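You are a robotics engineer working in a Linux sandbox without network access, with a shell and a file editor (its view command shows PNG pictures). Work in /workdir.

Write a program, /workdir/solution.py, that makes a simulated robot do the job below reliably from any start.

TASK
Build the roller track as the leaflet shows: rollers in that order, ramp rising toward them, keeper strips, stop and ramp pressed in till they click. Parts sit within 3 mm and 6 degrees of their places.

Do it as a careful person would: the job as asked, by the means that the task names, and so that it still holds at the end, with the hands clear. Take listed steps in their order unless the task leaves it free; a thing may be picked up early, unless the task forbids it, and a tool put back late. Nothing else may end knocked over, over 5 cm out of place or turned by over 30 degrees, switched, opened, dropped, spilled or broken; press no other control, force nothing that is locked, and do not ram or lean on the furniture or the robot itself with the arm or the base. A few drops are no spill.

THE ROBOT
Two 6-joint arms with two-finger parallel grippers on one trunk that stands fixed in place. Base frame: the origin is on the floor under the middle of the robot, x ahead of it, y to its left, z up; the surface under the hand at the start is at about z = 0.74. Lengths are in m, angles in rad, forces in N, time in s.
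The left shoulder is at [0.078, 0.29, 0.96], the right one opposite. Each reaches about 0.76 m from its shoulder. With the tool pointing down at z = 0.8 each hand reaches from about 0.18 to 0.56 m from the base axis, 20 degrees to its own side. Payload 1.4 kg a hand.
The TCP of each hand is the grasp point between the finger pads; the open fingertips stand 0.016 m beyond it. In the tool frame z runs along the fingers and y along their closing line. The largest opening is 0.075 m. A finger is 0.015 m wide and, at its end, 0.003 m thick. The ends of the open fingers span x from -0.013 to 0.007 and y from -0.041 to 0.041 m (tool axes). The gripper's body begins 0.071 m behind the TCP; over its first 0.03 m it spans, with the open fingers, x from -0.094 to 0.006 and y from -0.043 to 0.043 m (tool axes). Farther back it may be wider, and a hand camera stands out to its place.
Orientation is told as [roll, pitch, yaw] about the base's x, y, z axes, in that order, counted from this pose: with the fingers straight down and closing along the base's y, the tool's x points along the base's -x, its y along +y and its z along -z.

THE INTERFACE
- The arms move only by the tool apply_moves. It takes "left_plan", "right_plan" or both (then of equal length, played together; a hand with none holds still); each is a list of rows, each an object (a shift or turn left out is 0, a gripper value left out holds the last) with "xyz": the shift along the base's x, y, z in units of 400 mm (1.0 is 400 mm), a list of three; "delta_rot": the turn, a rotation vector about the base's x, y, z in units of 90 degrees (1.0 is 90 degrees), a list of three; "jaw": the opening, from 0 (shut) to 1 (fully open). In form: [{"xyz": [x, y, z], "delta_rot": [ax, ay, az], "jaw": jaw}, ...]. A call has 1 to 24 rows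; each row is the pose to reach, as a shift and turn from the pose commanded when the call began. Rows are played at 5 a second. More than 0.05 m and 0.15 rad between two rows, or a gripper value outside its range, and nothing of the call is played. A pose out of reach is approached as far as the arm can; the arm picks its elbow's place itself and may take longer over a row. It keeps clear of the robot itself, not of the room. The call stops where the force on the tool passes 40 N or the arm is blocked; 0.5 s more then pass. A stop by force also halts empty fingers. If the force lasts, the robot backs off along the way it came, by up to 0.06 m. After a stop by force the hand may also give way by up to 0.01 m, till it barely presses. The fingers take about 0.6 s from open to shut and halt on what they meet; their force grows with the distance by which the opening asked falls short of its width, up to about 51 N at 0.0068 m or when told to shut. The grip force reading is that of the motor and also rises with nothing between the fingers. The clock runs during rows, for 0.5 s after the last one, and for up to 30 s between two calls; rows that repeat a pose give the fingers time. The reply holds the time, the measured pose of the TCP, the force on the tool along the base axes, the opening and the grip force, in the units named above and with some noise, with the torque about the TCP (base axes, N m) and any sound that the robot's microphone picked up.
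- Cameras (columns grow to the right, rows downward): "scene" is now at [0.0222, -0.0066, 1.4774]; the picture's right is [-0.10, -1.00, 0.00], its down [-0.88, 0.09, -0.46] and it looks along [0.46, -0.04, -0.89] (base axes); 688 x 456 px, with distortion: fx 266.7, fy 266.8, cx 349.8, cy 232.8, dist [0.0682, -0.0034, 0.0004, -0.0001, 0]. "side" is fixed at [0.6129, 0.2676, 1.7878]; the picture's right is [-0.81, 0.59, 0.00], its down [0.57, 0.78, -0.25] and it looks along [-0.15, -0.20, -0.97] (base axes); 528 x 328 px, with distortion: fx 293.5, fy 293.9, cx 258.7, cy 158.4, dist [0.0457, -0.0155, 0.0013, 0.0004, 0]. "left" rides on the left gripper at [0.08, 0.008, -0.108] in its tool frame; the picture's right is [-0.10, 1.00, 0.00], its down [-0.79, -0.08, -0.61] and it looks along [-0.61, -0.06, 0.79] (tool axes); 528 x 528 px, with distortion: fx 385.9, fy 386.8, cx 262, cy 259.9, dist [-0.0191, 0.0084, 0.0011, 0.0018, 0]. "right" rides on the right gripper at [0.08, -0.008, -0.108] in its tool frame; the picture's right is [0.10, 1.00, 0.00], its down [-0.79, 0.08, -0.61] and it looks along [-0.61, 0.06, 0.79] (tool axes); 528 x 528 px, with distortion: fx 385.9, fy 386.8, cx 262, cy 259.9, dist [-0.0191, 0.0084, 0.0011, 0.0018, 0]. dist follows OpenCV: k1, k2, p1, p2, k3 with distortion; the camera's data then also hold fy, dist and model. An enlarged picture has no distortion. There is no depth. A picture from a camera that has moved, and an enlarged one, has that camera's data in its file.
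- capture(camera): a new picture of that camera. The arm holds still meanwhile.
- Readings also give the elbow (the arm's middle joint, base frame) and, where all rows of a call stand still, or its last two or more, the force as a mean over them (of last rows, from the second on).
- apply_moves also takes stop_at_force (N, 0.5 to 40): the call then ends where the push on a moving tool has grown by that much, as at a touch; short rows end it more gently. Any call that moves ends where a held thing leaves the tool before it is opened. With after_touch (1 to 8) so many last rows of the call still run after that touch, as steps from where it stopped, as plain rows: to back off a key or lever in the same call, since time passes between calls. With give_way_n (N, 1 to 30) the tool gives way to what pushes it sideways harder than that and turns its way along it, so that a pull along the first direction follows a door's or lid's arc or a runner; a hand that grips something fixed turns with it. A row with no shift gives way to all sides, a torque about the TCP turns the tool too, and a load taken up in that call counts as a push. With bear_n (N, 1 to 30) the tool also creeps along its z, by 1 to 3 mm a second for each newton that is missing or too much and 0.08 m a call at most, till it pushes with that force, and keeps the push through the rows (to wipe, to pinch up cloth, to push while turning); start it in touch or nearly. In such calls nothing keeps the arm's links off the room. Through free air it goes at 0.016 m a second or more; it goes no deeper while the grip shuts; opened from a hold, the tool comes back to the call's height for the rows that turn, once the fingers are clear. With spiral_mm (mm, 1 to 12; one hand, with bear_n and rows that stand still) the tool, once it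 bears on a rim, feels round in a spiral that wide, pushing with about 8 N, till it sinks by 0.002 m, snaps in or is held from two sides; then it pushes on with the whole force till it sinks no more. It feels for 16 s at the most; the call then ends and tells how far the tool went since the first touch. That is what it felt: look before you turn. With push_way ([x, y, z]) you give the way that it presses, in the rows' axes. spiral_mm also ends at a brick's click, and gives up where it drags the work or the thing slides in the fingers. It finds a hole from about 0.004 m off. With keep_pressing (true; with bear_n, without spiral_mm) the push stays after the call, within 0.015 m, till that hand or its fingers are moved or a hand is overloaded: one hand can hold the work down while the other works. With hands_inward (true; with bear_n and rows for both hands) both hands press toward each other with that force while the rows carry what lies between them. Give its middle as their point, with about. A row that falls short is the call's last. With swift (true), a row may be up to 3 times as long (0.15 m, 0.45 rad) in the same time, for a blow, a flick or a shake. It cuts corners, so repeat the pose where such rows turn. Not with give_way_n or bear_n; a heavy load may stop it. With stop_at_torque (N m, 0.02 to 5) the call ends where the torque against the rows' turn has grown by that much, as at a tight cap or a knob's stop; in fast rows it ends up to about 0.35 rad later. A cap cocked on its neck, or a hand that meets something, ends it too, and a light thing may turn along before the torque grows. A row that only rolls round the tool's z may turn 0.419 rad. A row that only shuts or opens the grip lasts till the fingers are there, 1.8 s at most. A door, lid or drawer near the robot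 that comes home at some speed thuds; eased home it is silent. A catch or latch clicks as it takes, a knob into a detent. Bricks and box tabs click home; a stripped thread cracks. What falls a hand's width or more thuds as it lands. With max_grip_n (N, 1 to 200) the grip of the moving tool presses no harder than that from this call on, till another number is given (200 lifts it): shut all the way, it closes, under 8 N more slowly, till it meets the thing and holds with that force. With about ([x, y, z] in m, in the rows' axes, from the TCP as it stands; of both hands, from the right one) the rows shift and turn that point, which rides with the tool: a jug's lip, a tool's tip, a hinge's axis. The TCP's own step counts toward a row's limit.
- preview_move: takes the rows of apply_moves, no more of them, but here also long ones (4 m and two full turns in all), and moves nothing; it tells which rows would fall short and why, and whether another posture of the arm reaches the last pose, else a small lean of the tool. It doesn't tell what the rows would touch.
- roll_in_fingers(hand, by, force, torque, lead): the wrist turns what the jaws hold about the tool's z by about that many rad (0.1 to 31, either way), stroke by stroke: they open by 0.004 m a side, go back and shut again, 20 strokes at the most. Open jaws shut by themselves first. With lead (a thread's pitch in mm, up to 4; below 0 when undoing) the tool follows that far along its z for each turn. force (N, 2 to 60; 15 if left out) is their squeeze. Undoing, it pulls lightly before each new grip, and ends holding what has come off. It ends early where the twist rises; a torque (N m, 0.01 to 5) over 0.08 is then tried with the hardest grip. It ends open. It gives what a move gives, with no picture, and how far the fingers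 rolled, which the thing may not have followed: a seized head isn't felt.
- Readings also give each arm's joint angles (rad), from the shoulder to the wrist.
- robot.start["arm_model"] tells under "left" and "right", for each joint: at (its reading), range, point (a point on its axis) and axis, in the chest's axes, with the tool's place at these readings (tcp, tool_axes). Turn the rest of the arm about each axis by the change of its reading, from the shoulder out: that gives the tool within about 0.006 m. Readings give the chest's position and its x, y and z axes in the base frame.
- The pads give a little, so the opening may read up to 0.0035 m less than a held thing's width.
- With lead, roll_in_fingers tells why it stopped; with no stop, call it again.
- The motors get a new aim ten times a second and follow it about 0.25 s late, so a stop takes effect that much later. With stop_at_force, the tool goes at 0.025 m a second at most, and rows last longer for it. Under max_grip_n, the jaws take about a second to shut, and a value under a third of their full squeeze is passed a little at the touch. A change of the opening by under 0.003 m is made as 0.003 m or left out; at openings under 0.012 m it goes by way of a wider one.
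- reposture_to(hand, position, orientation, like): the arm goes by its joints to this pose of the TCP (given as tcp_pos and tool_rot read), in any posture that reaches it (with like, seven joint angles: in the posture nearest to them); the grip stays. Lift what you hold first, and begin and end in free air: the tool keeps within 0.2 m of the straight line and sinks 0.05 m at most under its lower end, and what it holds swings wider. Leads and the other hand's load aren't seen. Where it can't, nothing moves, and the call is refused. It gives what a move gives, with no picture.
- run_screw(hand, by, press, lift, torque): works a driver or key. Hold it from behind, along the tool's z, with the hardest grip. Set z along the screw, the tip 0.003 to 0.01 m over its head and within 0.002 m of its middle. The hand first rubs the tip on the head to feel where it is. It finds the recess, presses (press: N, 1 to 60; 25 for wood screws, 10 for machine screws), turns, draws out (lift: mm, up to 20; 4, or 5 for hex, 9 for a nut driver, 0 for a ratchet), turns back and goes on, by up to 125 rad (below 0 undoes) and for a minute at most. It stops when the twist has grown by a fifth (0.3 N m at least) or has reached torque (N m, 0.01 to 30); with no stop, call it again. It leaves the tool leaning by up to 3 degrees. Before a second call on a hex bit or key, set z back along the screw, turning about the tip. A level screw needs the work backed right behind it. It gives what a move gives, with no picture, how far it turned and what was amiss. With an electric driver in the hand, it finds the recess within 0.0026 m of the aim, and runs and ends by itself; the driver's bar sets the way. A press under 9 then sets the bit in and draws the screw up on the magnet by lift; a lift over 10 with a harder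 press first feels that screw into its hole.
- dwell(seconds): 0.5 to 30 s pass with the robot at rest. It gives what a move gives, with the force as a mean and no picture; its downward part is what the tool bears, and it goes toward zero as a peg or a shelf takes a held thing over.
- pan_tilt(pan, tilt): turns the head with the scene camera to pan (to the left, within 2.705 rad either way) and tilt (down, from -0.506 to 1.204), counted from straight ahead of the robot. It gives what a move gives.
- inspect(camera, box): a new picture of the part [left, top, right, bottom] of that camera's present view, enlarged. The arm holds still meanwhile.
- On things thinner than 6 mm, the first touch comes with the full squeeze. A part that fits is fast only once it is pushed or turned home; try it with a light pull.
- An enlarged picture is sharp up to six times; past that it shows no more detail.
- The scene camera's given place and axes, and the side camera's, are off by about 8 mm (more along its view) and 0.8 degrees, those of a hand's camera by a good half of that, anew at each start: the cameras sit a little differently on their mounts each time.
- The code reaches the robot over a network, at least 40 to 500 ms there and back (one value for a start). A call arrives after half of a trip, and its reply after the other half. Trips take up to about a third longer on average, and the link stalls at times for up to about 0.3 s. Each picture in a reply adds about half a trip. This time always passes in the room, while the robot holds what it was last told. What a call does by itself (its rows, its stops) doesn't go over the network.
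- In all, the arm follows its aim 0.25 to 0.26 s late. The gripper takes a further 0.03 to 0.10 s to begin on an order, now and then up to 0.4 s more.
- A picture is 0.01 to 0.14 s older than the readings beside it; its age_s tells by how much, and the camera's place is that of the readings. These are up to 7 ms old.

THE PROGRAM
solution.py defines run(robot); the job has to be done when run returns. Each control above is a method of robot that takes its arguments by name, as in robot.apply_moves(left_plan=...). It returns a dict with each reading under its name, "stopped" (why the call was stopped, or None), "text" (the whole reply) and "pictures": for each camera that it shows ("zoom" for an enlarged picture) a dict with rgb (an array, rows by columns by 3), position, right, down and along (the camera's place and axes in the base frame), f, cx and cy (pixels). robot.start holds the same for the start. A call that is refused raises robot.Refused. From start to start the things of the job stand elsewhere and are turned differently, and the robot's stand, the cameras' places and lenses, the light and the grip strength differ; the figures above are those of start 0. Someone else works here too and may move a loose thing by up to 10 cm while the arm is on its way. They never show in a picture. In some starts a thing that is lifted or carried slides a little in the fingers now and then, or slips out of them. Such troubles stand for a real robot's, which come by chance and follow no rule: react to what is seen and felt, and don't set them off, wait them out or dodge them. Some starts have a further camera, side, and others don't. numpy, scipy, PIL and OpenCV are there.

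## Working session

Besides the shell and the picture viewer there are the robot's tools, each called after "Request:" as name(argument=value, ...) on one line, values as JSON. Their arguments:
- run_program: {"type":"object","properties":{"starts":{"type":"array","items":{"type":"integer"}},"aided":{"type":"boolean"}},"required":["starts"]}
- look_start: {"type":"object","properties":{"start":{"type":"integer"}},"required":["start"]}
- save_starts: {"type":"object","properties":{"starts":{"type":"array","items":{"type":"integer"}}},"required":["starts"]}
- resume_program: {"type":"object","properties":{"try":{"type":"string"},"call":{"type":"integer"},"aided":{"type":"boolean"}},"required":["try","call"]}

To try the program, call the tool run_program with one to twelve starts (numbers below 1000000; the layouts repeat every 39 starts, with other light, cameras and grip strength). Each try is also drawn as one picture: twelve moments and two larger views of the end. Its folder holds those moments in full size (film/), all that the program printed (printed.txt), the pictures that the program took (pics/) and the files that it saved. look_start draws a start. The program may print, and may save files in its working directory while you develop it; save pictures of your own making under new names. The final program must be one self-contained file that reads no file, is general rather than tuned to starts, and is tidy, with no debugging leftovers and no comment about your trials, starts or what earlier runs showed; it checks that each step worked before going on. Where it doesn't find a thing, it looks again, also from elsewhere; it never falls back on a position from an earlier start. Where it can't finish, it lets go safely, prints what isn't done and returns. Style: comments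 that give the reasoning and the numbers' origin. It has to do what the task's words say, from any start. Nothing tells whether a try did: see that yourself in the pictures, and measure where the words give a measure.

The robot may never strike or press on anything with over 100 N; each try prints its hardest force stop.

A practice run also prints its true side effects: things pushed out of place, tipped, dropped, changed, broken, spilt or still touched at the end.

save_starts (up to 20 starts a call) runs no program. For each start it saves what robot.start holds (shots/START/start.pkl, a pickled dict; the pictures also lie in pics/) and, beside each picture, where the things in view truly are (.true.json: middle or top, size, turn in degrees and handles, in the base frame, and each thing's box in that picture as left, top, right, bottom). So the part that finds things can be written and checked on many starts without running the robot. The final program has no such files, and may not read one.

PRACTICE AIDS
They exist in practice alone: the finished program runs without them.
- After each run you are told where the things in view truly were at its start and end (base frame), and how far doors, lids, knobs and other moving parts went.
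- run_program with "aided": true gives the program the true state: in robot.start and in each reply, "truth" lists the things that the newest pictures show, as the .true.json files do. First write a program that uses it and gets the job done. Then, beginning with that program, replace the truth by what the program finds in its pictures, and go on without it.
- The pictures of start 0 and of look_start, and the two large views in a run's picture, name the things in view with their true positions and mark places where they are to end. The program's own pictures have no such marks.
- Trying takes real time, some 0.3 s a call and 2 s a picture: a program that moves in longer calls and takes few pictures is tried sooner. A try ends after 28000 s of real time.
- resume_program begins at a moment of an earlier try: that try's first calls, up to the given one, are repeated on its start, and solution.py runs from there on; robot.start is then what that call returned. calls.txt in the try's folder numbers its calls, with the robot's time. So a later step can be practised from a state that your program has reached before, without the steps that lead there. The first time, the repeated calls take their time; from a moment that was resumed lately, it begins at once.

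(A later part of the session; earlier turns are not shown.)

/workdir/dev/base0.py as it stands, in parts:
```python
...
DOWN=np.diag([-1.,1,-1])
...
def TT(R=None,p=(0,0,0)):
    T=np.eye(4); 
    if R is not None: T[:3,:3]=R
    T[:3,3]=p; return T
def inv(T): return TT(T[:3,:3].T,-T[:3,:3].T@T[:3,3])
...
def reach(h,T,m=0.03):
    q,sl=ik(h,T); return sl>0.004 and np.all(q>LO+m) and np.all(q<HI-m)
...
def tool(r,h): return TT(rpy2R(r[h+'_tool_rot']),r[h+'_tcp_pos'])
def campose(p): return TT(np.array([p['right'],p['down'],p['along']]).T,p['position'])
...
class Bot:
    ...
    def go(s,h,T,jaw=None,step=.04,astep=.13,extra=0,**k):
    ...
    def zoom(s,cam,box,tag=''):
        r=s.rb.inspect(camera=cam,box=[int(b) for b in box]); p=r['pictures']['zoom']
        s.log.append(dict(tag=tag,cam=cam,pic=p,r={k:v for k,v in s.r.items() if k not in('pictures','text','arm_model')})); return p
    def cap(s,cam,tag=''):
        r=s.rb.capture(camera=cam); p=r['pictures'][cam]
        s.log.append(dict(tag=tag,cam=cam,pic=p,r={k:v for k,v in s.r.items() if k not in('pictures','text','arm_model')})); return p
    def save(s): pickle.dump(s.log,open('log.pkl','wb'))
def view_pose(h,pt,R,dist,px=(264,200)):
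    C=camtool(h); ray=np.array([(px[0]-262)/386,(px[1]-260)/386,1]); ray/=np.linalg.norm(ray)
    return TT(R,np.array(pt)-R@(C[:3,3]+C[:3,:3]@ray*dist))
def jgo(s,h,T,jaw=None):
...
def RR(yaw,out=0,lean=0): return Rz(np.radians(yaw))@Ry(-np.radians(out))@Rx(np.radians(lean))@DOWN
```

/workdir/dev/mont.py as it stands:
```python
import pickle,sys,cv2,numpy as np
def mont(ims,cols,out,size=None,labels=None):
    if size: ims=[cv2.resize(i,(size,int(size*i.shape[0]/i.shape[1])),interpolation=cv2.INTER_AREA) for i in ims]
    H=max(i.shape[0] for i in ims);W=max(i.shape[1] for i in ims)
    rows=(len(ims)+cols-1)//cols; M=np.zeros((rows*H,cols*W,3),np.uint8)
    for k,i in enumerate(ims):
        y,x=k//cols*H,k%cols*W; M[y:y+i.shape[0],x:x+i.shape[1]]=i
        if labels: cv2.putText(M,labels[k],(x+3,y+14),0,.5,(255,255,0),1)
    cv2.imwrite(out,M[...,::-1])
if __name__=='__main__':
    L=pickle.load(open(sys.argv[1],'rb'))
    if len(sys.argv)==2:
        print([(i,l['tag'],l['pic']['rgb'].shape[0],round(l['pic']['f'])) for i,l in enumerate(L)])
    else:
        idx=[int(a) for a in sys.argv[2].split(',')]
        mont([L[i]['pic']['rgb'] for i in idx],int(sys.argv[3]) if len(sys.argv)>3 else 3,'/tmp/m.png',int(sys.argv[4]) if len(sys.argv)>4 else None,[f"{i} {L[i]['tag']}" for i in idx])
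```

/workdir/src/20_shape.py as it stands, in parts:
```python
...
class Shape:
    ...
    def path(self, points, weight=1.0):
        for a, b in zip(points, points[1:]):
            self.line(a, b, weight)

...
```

View /tmp/m.png

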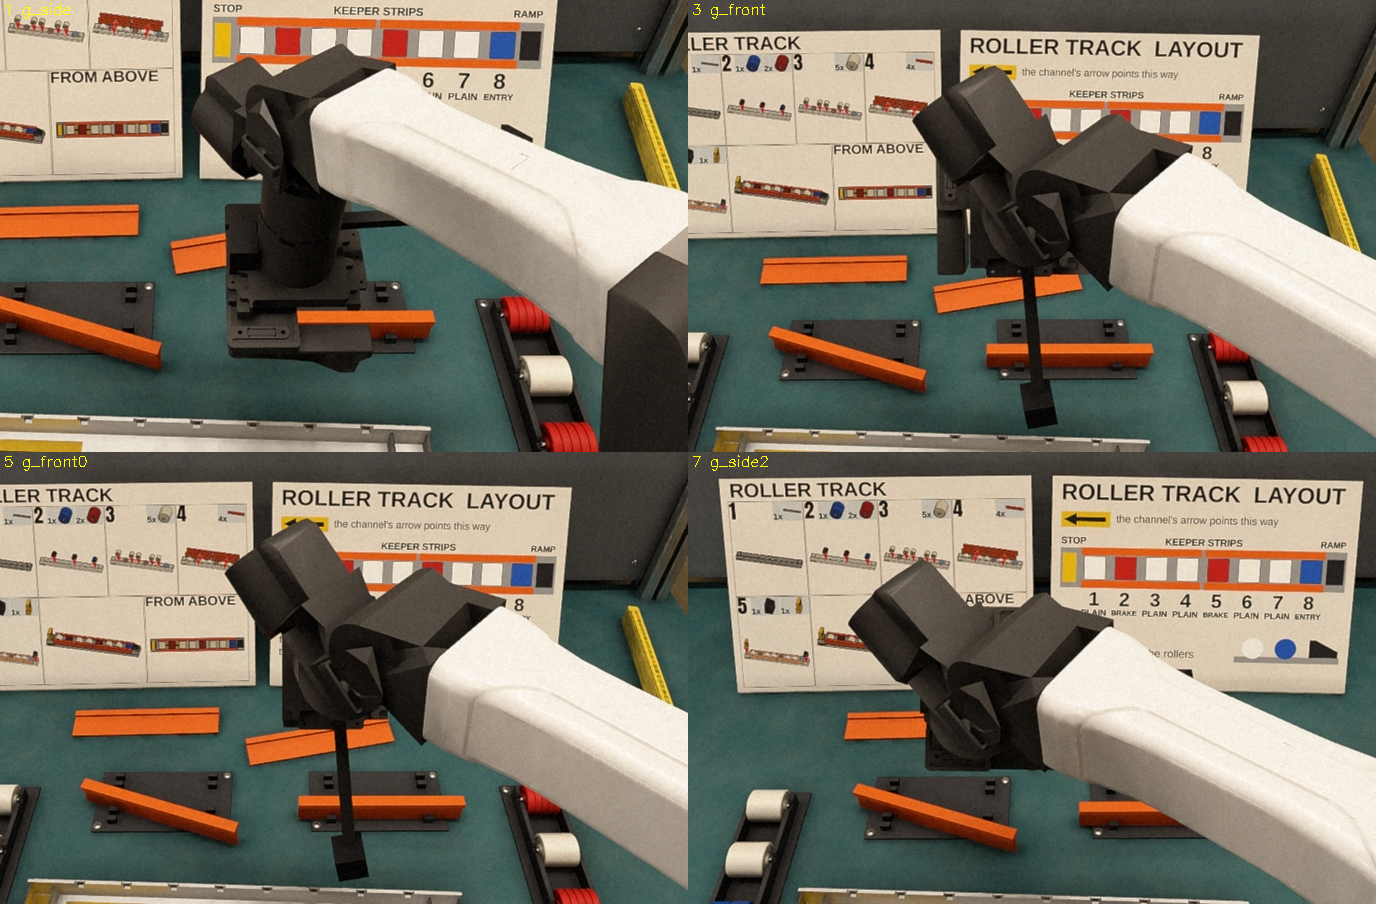

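```bash
cd /workdir; python3 - <<'E'
import sys; sys.path.insert(0,'dev')
from mont import *
L=pickle.load(open('runs/007_start0/log.pkl','rb'))
idx=[8,10,12,13,14,15,16,17,18,19,20,21]
mont([(255*(L[i]['pic']['rgb']/255.)**.65).astype(np.uint8) for i in idx],3,'/tmp/m.png',None,[f"{i} {L[i]['tag']}" for i in idx])
E
```

```text
(no output)
```

View /tmp/m.png

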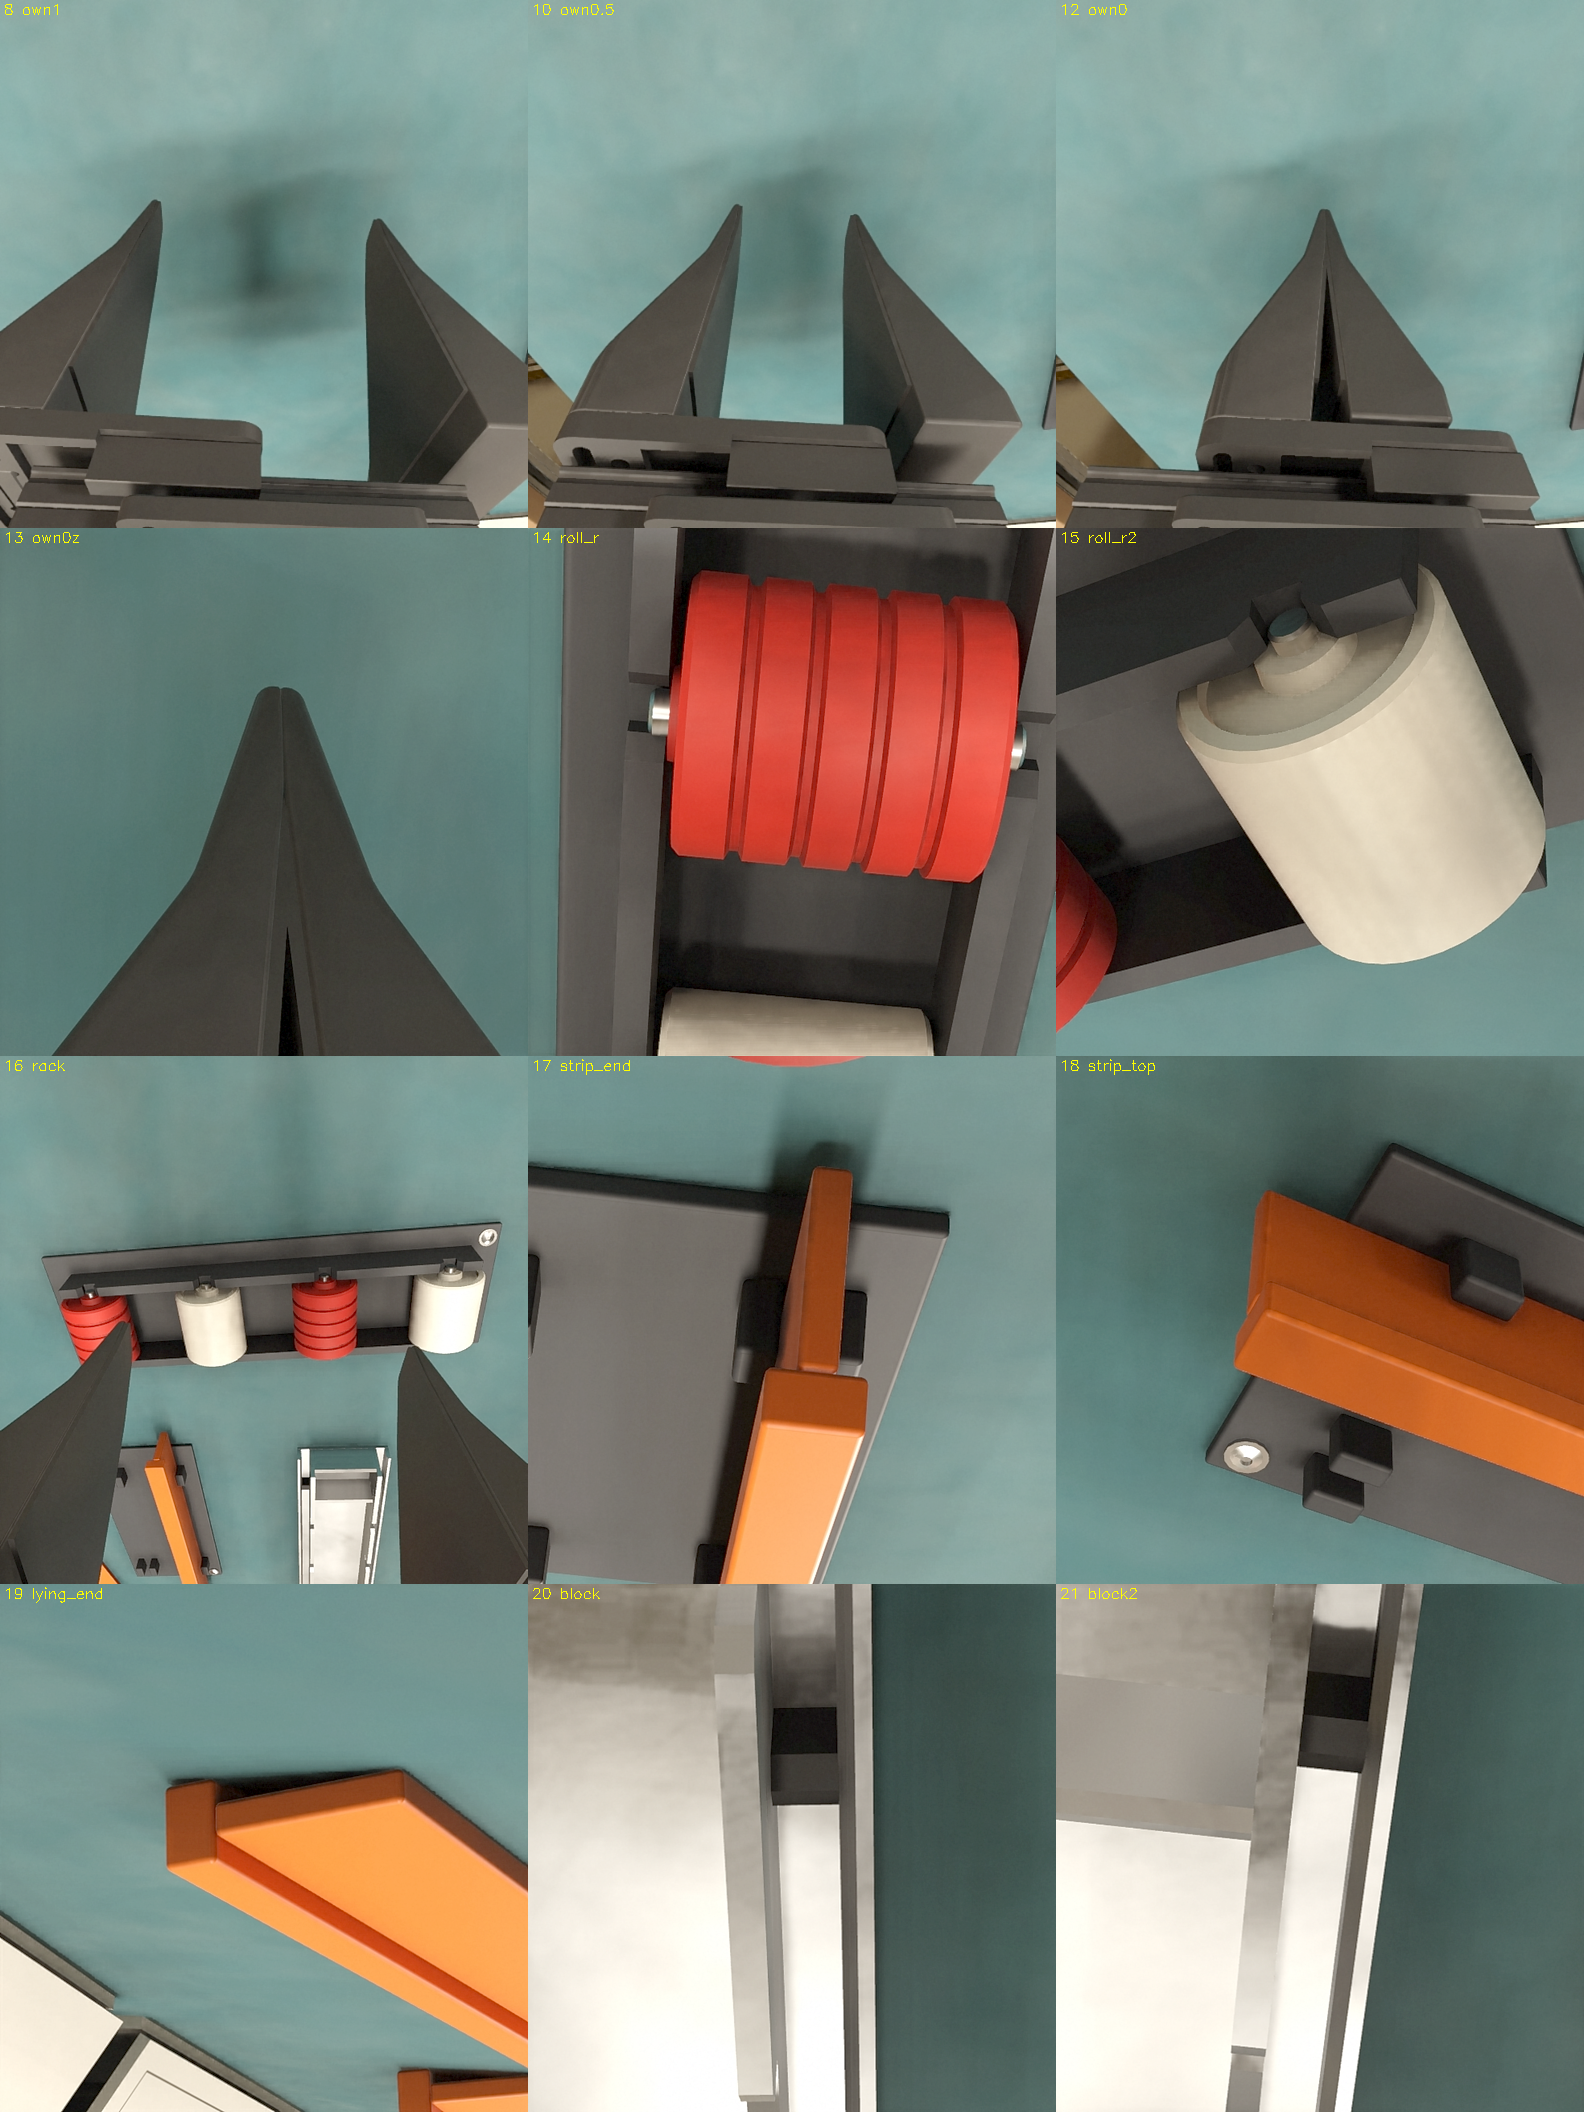

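```bash
cd /workdir
cat > dev/e4.py <<'E'
def run(robot):
    b=Bot(robot)
    b.jgo('left',TT(DOWN,[.3,.35,.95]))
    for tag,yaw,jaw in (('xz',0,1),('yz_body',90,1),('yz_body0',90,0),('yz_cam',-80,1),('xz45',-45,.5)):
        T=TT(RR(yaw),[.36,-.08,.83]); print(tag,reach('right',T)); b.jgo('right',T,jaw); b.go('right',T,jaw,extra=3)
        pr=b.cap('right',tag+'_own')
        Tl=view_pose('left',[.36,-.08,.90],RR(-90,48),.36,(264,170)); print(reach('left',Tl),Tl[:3,3]); b.jgo('left',Tl)
        p=b.cap('left',tag); b.log[-1]['own']=pr
        c=inv(campose(p))@np.r_[.36,-.08,.845,1]; u=p['f']*c[:2]/c[2]+[p['cx'],p['cy']]; u=np.clip(u,90,438); b.zoom('left',[u[0]-90,u[1]-90,u[0]+90,u[1]+90],tag+'z'); b.log[-1]['own']=pr
    b.jgo('left',TT(DOWN,[.3,.35,.95]))
    h='right'
    for base in (TT(RR(0,5),[.42,-.1,.82]),TT(RR(90,0),[.33,-.2,.82])):
      b.jgo(h,TT(base[:3,:3],base[:3,3]+[0,0,.04]))
      for step in (.04,.008):
        for d in [(0,0),(0,0),(.001,0),(.002,0),(.003,0),(0,.001),(0,.002),(0,.003),(0,0)]:
            T=TT(base[:3,:3],base[:3,3]+[*d,0])
            b.go(h,TT(T[:3,:3],T[:3,3]+[0,-.012,.03])); b.go(h,T,step=step); e1=tool(b.r,h)[:3,3]-T[:3,3]
            r=robot.dwell(seconds=.5); e2=tool(r,h)[:3,3]-T[:3,3]
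            T2=TT(T[:3,:3],T[:3,3]-[0,0,.012]); b.go(h,T2,step=step); e3=tool(b.r,h)[:3,3]-T2[:3,3]
            print(step,d,np.round(e1*1e3,1),np.round(e2*1e3,1),np.round(e3*1e3,1))
    b.save()
E
cat dev/base0.py dev/e4.py > solution.py
```

```text
(no output)
```

Request:
run_program(starts=[0], aided=true)

```text
start 0: the program ran to its end; ended at 251 s after 179 calls; force stops 0; side effects: none; picture: runs/008_start0/film.png
truly, at the start (base frame, m): track channel middle [0.367, 0.03, 0.756], turned -92.0 degrees; plain roller middle [0.306, 0.335, 0.763], turned 0.0 degrees; brake roller middle [0.372, -0.335, 0.763], turned 0.0 degrees; plain roller middle [0.437, 0.335, 0.763], turned 0.0 degrees; plain roller middle [0.504, 0.335, 0.763], turned 0.0 degrees; brake roller middle [0.503, -0.335, 0.763], turned 0.0 degrees; plain roller middle [0.437, -0.335, 0.763], turned 0.0 degrees; plain roller middle [0.305, -0.335, 0.763], turned 0.0 degrees; entry roller middle [0.371, 0.335, 0.763], turned 0.0 degrees; keeper strip middle [0.635, 0.174, 0.745], turned 91.0 degrees; keeper strip middle [0.486, 0.136, 0.763], turned 73.0 degrees; keeper strip middle [0.49, -0.135, 0.763], turned -90.0 degrees; keeper strip middle [0.603, -0.068, 0.745], turned 101.0 degrees; carton stop middle [0.251, -0.124, 0.751], turned -154.0 degrees; entry ramp middle [0.257, 0.185, 0.755], turned -75.0 degrees
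truly, at the end (base frame, m): track channel middle [0.367, 0.03, 0.756], turned -92.0 degrees; plain roller middle [0.306, 0.335, 0.763], turned 0.0 degrees; brake roller middle [0.372, -0.335, 0.763], turned 0.0 degrees; plain roller middle [0.437, 0.335, 0.763], turned 0.0 degrees; plain roller middle [0.504, 0.335, 0.763], turned 0.0 degrees; brake roller middle [0.503, -0.335, 0.763], turned 0.0 degrees; plain roller middle [0.437, -0.335, 0.763], turned 0.0 degrees; plain roller middle [0.305, -0.335, 0.763], turned 0.0 degrees; entry roller middle [0.371, 0.335, 0.763], turned 0.0 degrees; keeper strip middle [0.635, 0.174, 0.745], turned 91.0 degrees; keeper strip middle [0.486, 0.136, 0.763], turned 73.0 degrees; keeper strip middle [0.49, -0.135, 0.763], turned -90.0 degrees; keeper strip middle [0.603, -0.068, 0.745], turned 101.0 degrees; carton stop middle [0.251, -0.124, 0.751], turned -154.0 degrees; entry ramp middle [0.257, 0.185, 0.755], turned -75.0 degrees; track layout card middle [0.793, -0.212, 0.873], turned -92.0 degrees
xz True
True [0.3652 0.1297 0.9943]
yz_body True
True [0.3652 0.1297 0.9943]
yz_body0 True
True [0.3652 0.1297 0.9943]
yz_cam True
True [0.3652 0.1297 0.9943]
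xz45 True
True [0.3652 0.1297 0.9943]
0.04 (0, 0) [ 2.7 -1.4  5.6] [ 2.5 -1.3  5.6] [ 2.6 -0.7  6.2]
0.04 (0, 0) [4.9 0.9 9.1] [4.7 0.8 8.8] [2.5 1.3 6.1]
0.04 (0.001, 0) [5.1 0.6 8.4] [4.9 0.6 8.3] [ 2.6 -0.4  5.5]
0.04 (0.002, 0) [ 4.9 -0.6  9.4] [ 4.7 -0.6  9.3] [ 2.7 -1.4  6.1]
0.04 (0.003, 0) [ 3.4 -1.6  7.9] [ 3.  -1.6  7. ] [ 3.4 -0.2  6.7]
0.04 (0, 0.001) [ 4.9 -0.1  7.2] [4.7 0.1 7.2] [ 3.1 -0.4  5.6]
0.04 (0, 0.002) [ 5.1 -0.4  8.8] [ 4.9 -0.3  8.8] [2.7 0.5 5.5]
0.04 (0, 0.003) [4.9 0.5 9.4] [4.8 0.5 9.4] [1.4 0.  6.2]
0.04 (0, 0) [ 4.4 -1.4  9.1] [ 4.2 -1.2  9.1] [ 3.4 -1.   6.1]
0.008 (0, 0) [ 3.2 -0.5  6.6] [ 3.2 -0.4  6.5] [2.8 0.  6.3]
0.008 (0, 0) [3.  0.9 7.2] [2.9 0.9 7.2] [2.6 1.1 7.4]
0.008 (0.001, 0) [ 2.4 -0.4  6.8] [ 2.3 -0.3  6.8] [3.3 0.5 7.2]
0.008 (0.002, 0) [ 3.3 -0.8  6.4] [ 3.2 -0.7  6.4] [ 2.3 -1.1  6.5]
0.008 (0.003, 0) [2.3 0.1 7.9] [2.2 0.1 7.9] [2.7 0.6 6.9]
0.008 (0, 0.001) [2.3 0.3 7.7] [2.  0.3 7.4] [2.4 0.8 6.8]
0.008 (0, 0.002) [ 1.5 -0.6  6. ] [ 1.4 -0.6  6. ] [2.5 0.6 6.2]
0.008 (0, 0.003) [ 3.6 -0.6  6.4] [ 3.5 -0.5  6.4] [4.  0.4 6.9]
0.008 (0, 0) [ 3.2 -1.2  6.9] [ 3.1 -1.1  6.9] [ 2.7 -0.4  7.3]
0.04 (0, 0) [ 4.7 -2.7  5.4] [ 4.6 -2.6  5.3] [ 4.2 -1.6  4.1]
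0.04 (0, 0) [ 4.9 -1.3  5.9] [ 4.8 -1.3  5.8] [ 3.  -2.5  4.4]
0.04 (0.001, 0) [ 4.3 -1.7  4. ] [ 4.3 -1.6  3.7] [ 3.9 -0.6  3.8]
0.04 (0.002, 0) [ 3.9 -1.5  2.5] [ 3.9 -1.5  2.5] [ 3.  -1.2  2.1]
0.04 (0.003, 0) [ 3.9 -0.1  4.7] [3.8 0.  4.7] [ 2.8 -0.3  4.8]
0.04 (0, 0.001) [ 3.3 -0.6  3.4] [ 3.1 -0.5  3.4] [ 2.  -0.2  3.6]
0.04 (0, 0.002) [1.9 0.8 4.7] [1.7 0.8 4.6] [1.3 0.5 4.1]
0.04 (0, 0.003) [3.3 0.6 5. ] [2.1 0.2 4.3] [2.5 0.5 4.1]
0.04 (0, 0) [ 5.2 -0.9  4.7] [ 4.5 -1.1  4.3] [ 3.5 -1.   3.9]
0.008 (0, 0) [ 3.6 -0.1  4.6] [ 3.5 -0.1  4.6] [3.3 0.2 4.1]
0.008 (0, 0) [ 3.9 -0.9  4.9] [ 3.9 -0.9  4.8] [ 3.  -1.2  3.8]
0.008 (0.001, 0) [ 3.7 -0.1  4.5] [ 3.6 -0.2  4.5] [ 2.5 -0.4  4.2]
0.008 (0.002, 0) [ 3.2 -0.8  4.2] [ 3.1 -0.9  4.2] [ 3.  -1.1  5. ]
0.008 (0.003, 0) [ 3.  -1.3  4.3] [ 2.8 -1.2  4.3] [ 3.  -0.7  5.1]
0.008 (0, 0.001) [ 2.8 -1.9  4.1] [ 2.7 -1.9  4. ] [ 3.6 -1.3  3.3]
0.008 (0, 0.002) [ 3.1 -2.   4.9] [ 3.  -2.   4.9] [ 2.8 -1.2  4.2]
0.008 (0, 0.003) [ 2.4 -0.4  4.7] [ 2.3 -0.6  4.4] [3.5 0.3 5.3]
0.008 (0, 0) [ 3.8 -1.6  4.5] [ 3.7 -1.7  4.5] [ 3.5 -1.1  5.2]
```

```bash
cd /workdir; python3 - <<'E'
import sys; sys.path.insert(0,'dev')
from mont import *
L=pickle.load(open('runs/008_start0/log.pkl','rb'))
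idx=[1,4,10,2,5,8]
mont([(255*(L[i]['pic']['rgb']/255.)**.6).astype(np.uint8) for i in idx],3,'/tmp/m.png',None,[f"{i} {L[i]['tag']}" for i in idx])
E
```

```text
(no output)
```

View /tmp/m.png

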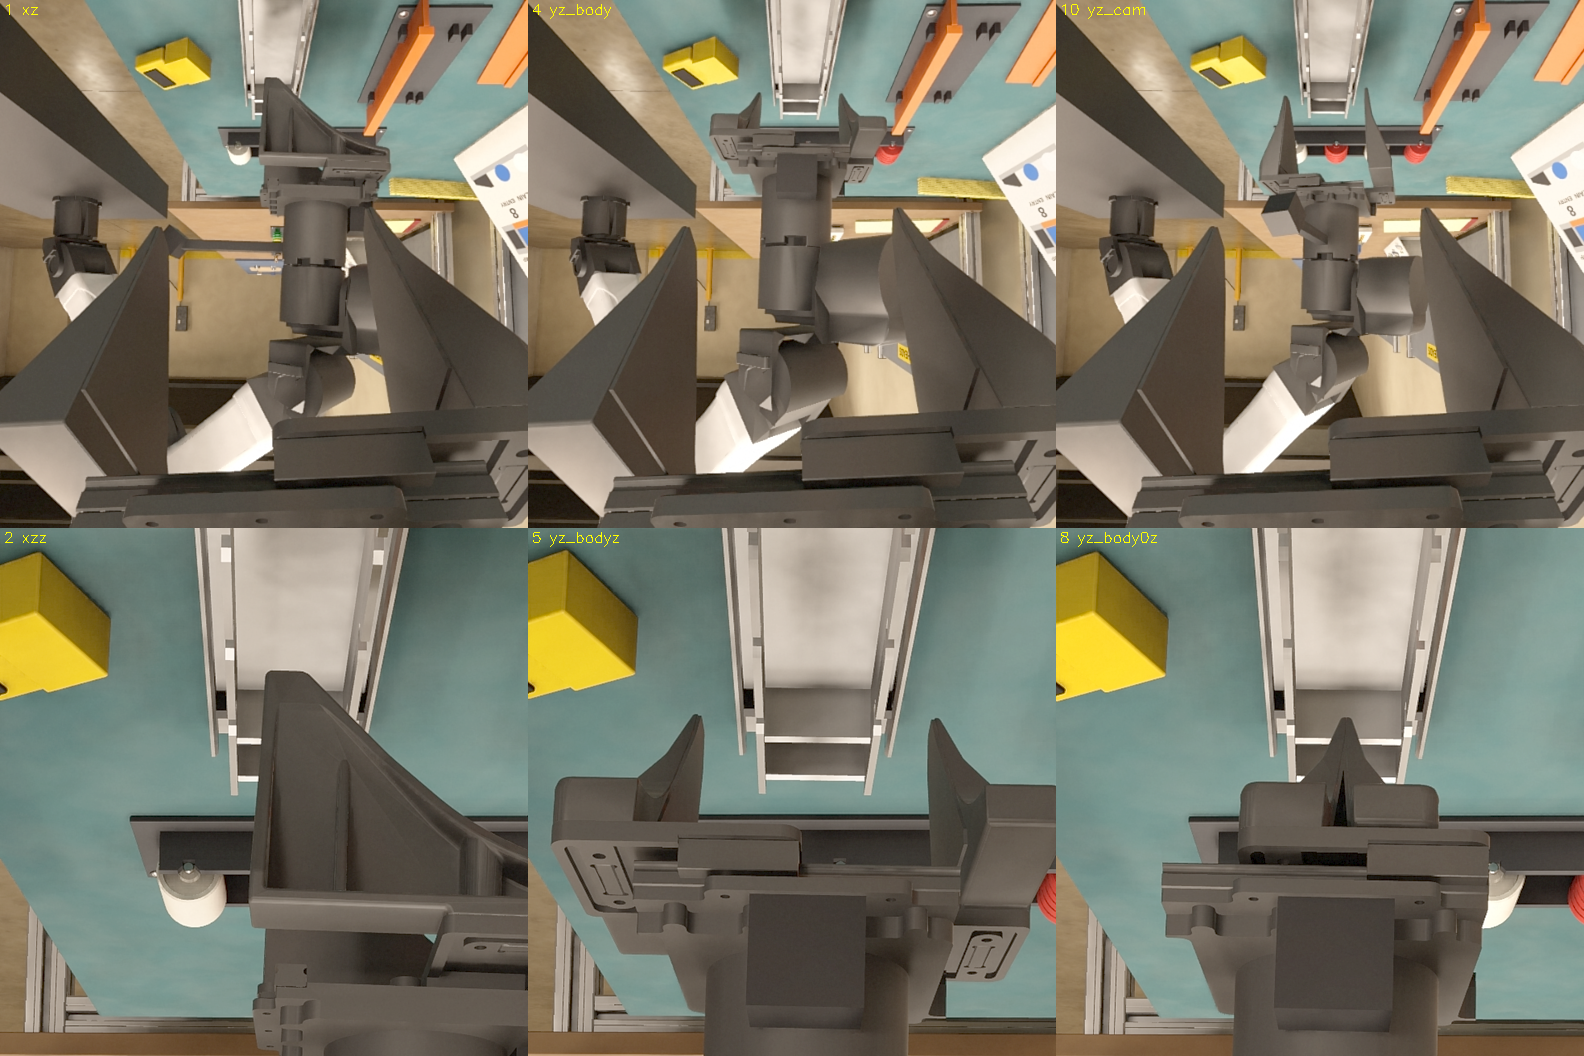

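```bash
cd /workdir && ls src dev && cat src/10_geom.py src/15_arm.py
```

```text
dev:
base0.py
cal.pkl
ch.pkl
e1.py
e2.py
e3.py
e4.py
ef.py
errmodel.py
kin0.py
lib.py
mont.py
summ.py
t.py

src:
10_geom.py
15_arm.py
20_shape.py
25_parts.py
30_vision.py
import time

import cv2
import numpy as np
from scipy.spatial import ConvexHull
from scipy.spatial.transform import Rotation

MM = 1e-3
DEG = np.pi / 180
HANDS = ("left", "right")
SIDE = {"left": 1, "right": -1}
OTHER = {"left": "right", "right": "left"}
TABLE = 0.74
UP = np.array([0.0, 0.0, 1.0])
DOWN = np.diag([-1.0, 1.0, -1.0])  # tool axes at roll = pitch = yaw = 0


# ---------------------------------------------------------------- rigid motions

def rot(v):
    return cv2.Rodrigues(np.asarray(v, float))[0]


def rot_x(a):
    return rot([a, 0, 0])


def rot_y(a):
    return rot([0, a, 0])


def rot_z(a):
    return rot([0, 0, a])


def log_rot(R):
    return Rotation.from_matrix(R).as_rotvec()


def pose(R=None, p=(0, 0, 0)):
    T = np.eye(4)
    if R is not None:
        T[:3, :3] = R
    T[:3, 3] = p
    return T


def shift(x, y, z):
    return pose(None, (x, y, z))


def inv(T):
    return pose(T[:3, :3].T, -T[:3, :3].T @ T[:3, 3])


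def apply(T, P):
    return np.asarray(P) @ T[:3, :3].T + T[:3, 3]


def motion(v):
    """Pose from a small shift v[:3] and a turn v[3:]."""
    return pose(rot(v[3:]), v[:3])


def log_pose(T):
    return np.r_[T[:3, 3], log_rot(T[:3, :3])]


def skew(p):
    return np.array([[0, -p[2], p[1]], [p[2], 0, -p[0]], [-p[1], p[0], 0]])


def adjoint(T):
    """Carries a small motion from the frame T into T's parent frame."""
    R = T[:3, :3]
    return np.block([[R, skew(T[:3, 3]) @ R], [np.zeros((3, 3)), R]])


def unit(v):
    v = np.asarray(v, float)
    return v / np.maximum(np.linalg.norm(v, axis=-1, keepdims=True), 1e-12)


def norm(v):
    return float(np.linalg.norm(v))


def wrap(a):
    return (a + np.pi) % (2 * np.pi) - np.pi


def apart(A, B):
    """Distance and angle between two poses."""
    return norm(A[:3, 3] - B[:3, 3]), norm(log_rot(A[:3, :3] @ B[:3, :3].T))


def blend(A, B, t):
    turn = log_rot(B[:3, :3] @ A[:3, :3].T)
    return pose(rot(turn * t) @ A[:3, :3], A[:3, 3] + (B[:3, 3] - A[:3, 3]) * t)


def moved(T, d):
    """T shifted by d along the parent's axes."""
    return shift(*d) @ T


def heading(v):
    return float(np.arctan2(v[1], v[0]))


# ---------------------------------------------------------------- the arm's geometry

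# Ranges, and the joints' places at zero angles (from robot.start["arm_model"]; the same for both
# arms but mirrored).
Q_LOW = np.array([-2.583, -1.535, 0.035, -1.535, 0.035, -2.059])
Q_HIGH = np.array([3.019, 2.059, 3.054, 1.535, 3.106, 2.059])
UPPER_ARM, FOREARM, WRIST_LINK = 0.264, float(np.hypot(0.06, 0.245)), 0.074
WRIST_TO_TCP = np.array([0.044, 0.0, 0.1663])  # tool axes


def chain(hand, q):
    """Tool pose, and a point on and the direction of each joint's axis, at joint angles q."""
    s = SIDE[hand]
    points = np.array([[0.06, 0.3 * s, 0.96], [0.08, 0.3 * s, 0.96], [0.08, 0.3 * s, 1.224],
                       [0.02, 0.3 * s, 1.469], [0.02, 0.3 * s, 1.543], [0.02, 0.3 * s, 1.543]])
    axes = np.array([[0, 0, -s], [0, 1, 0], [0, 1, 0], [0, 1, 0], [-s, 0, 0], [0, 1, 0]], float)
    T = np.eye(4)
    for i in range(6):
        R = rot(axes[i] * q[i])
        T = T @ pose(R, points[i] - R @ points[i])
        points[i], axes[i] = apply(T, points[i]), T[:3, :3] @ axes[i]
    return T @ pose([[1, 0, 0], [0, 0, -s], [0, s, 0]], [0.064, 0.1337 * s, 1.543]), points, axes


def joint_angles(hand, T):
    """Joint angles for the tool pose T, elbow up, and by how much the arm could still stretch."""
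    s = SIDE[hand]
    R = T[:3, :3]
    W = T[:3, 3] - R @ WRIST_TO_TCP - [0.06, 0.3 * s, 0.96]
    swing = heading(W)
    L = rot_z(-swing) @ R
    q5 = np.arccos(np.clip(-s * L[1, 2], -1, 1))
    pitch = np.arctan2(L[0, 2], L[2, 2]) % (2 * np.pi)
    out = np.hypot(W[0], W[1]) - 0.02 - WRIST_LINK * np.sin(pitch)
    high = W[2] - WRIST_LINK * np.cos(pitch)
    span = np.hypot(out, high)
    bend = np.arccos(np.clip((span ** 2 - UPPER_ARM ** 2 - FOREARM ** 2) / (2 * UPPER_ARM * FOREARM), -1, 1))
    q2 = np.arctan2(out, high) - np.arctan2(FOREARM * np.sin(bend), UPPER_ARM + FOREARM * np.cos(bend))
    q3 = bend + np.arctan2(0.06, 0.245)
    q6 = np.arctan2(*(np.array([np.cos(pitch), 0, -np.sin(pitch)]) @ L)[[1, 0]]) * s
    return np.array([-s * swing, q2, q3, pitch - q2 - q3, q5, q6]), UPPER_ARM + FOREARM - span
```

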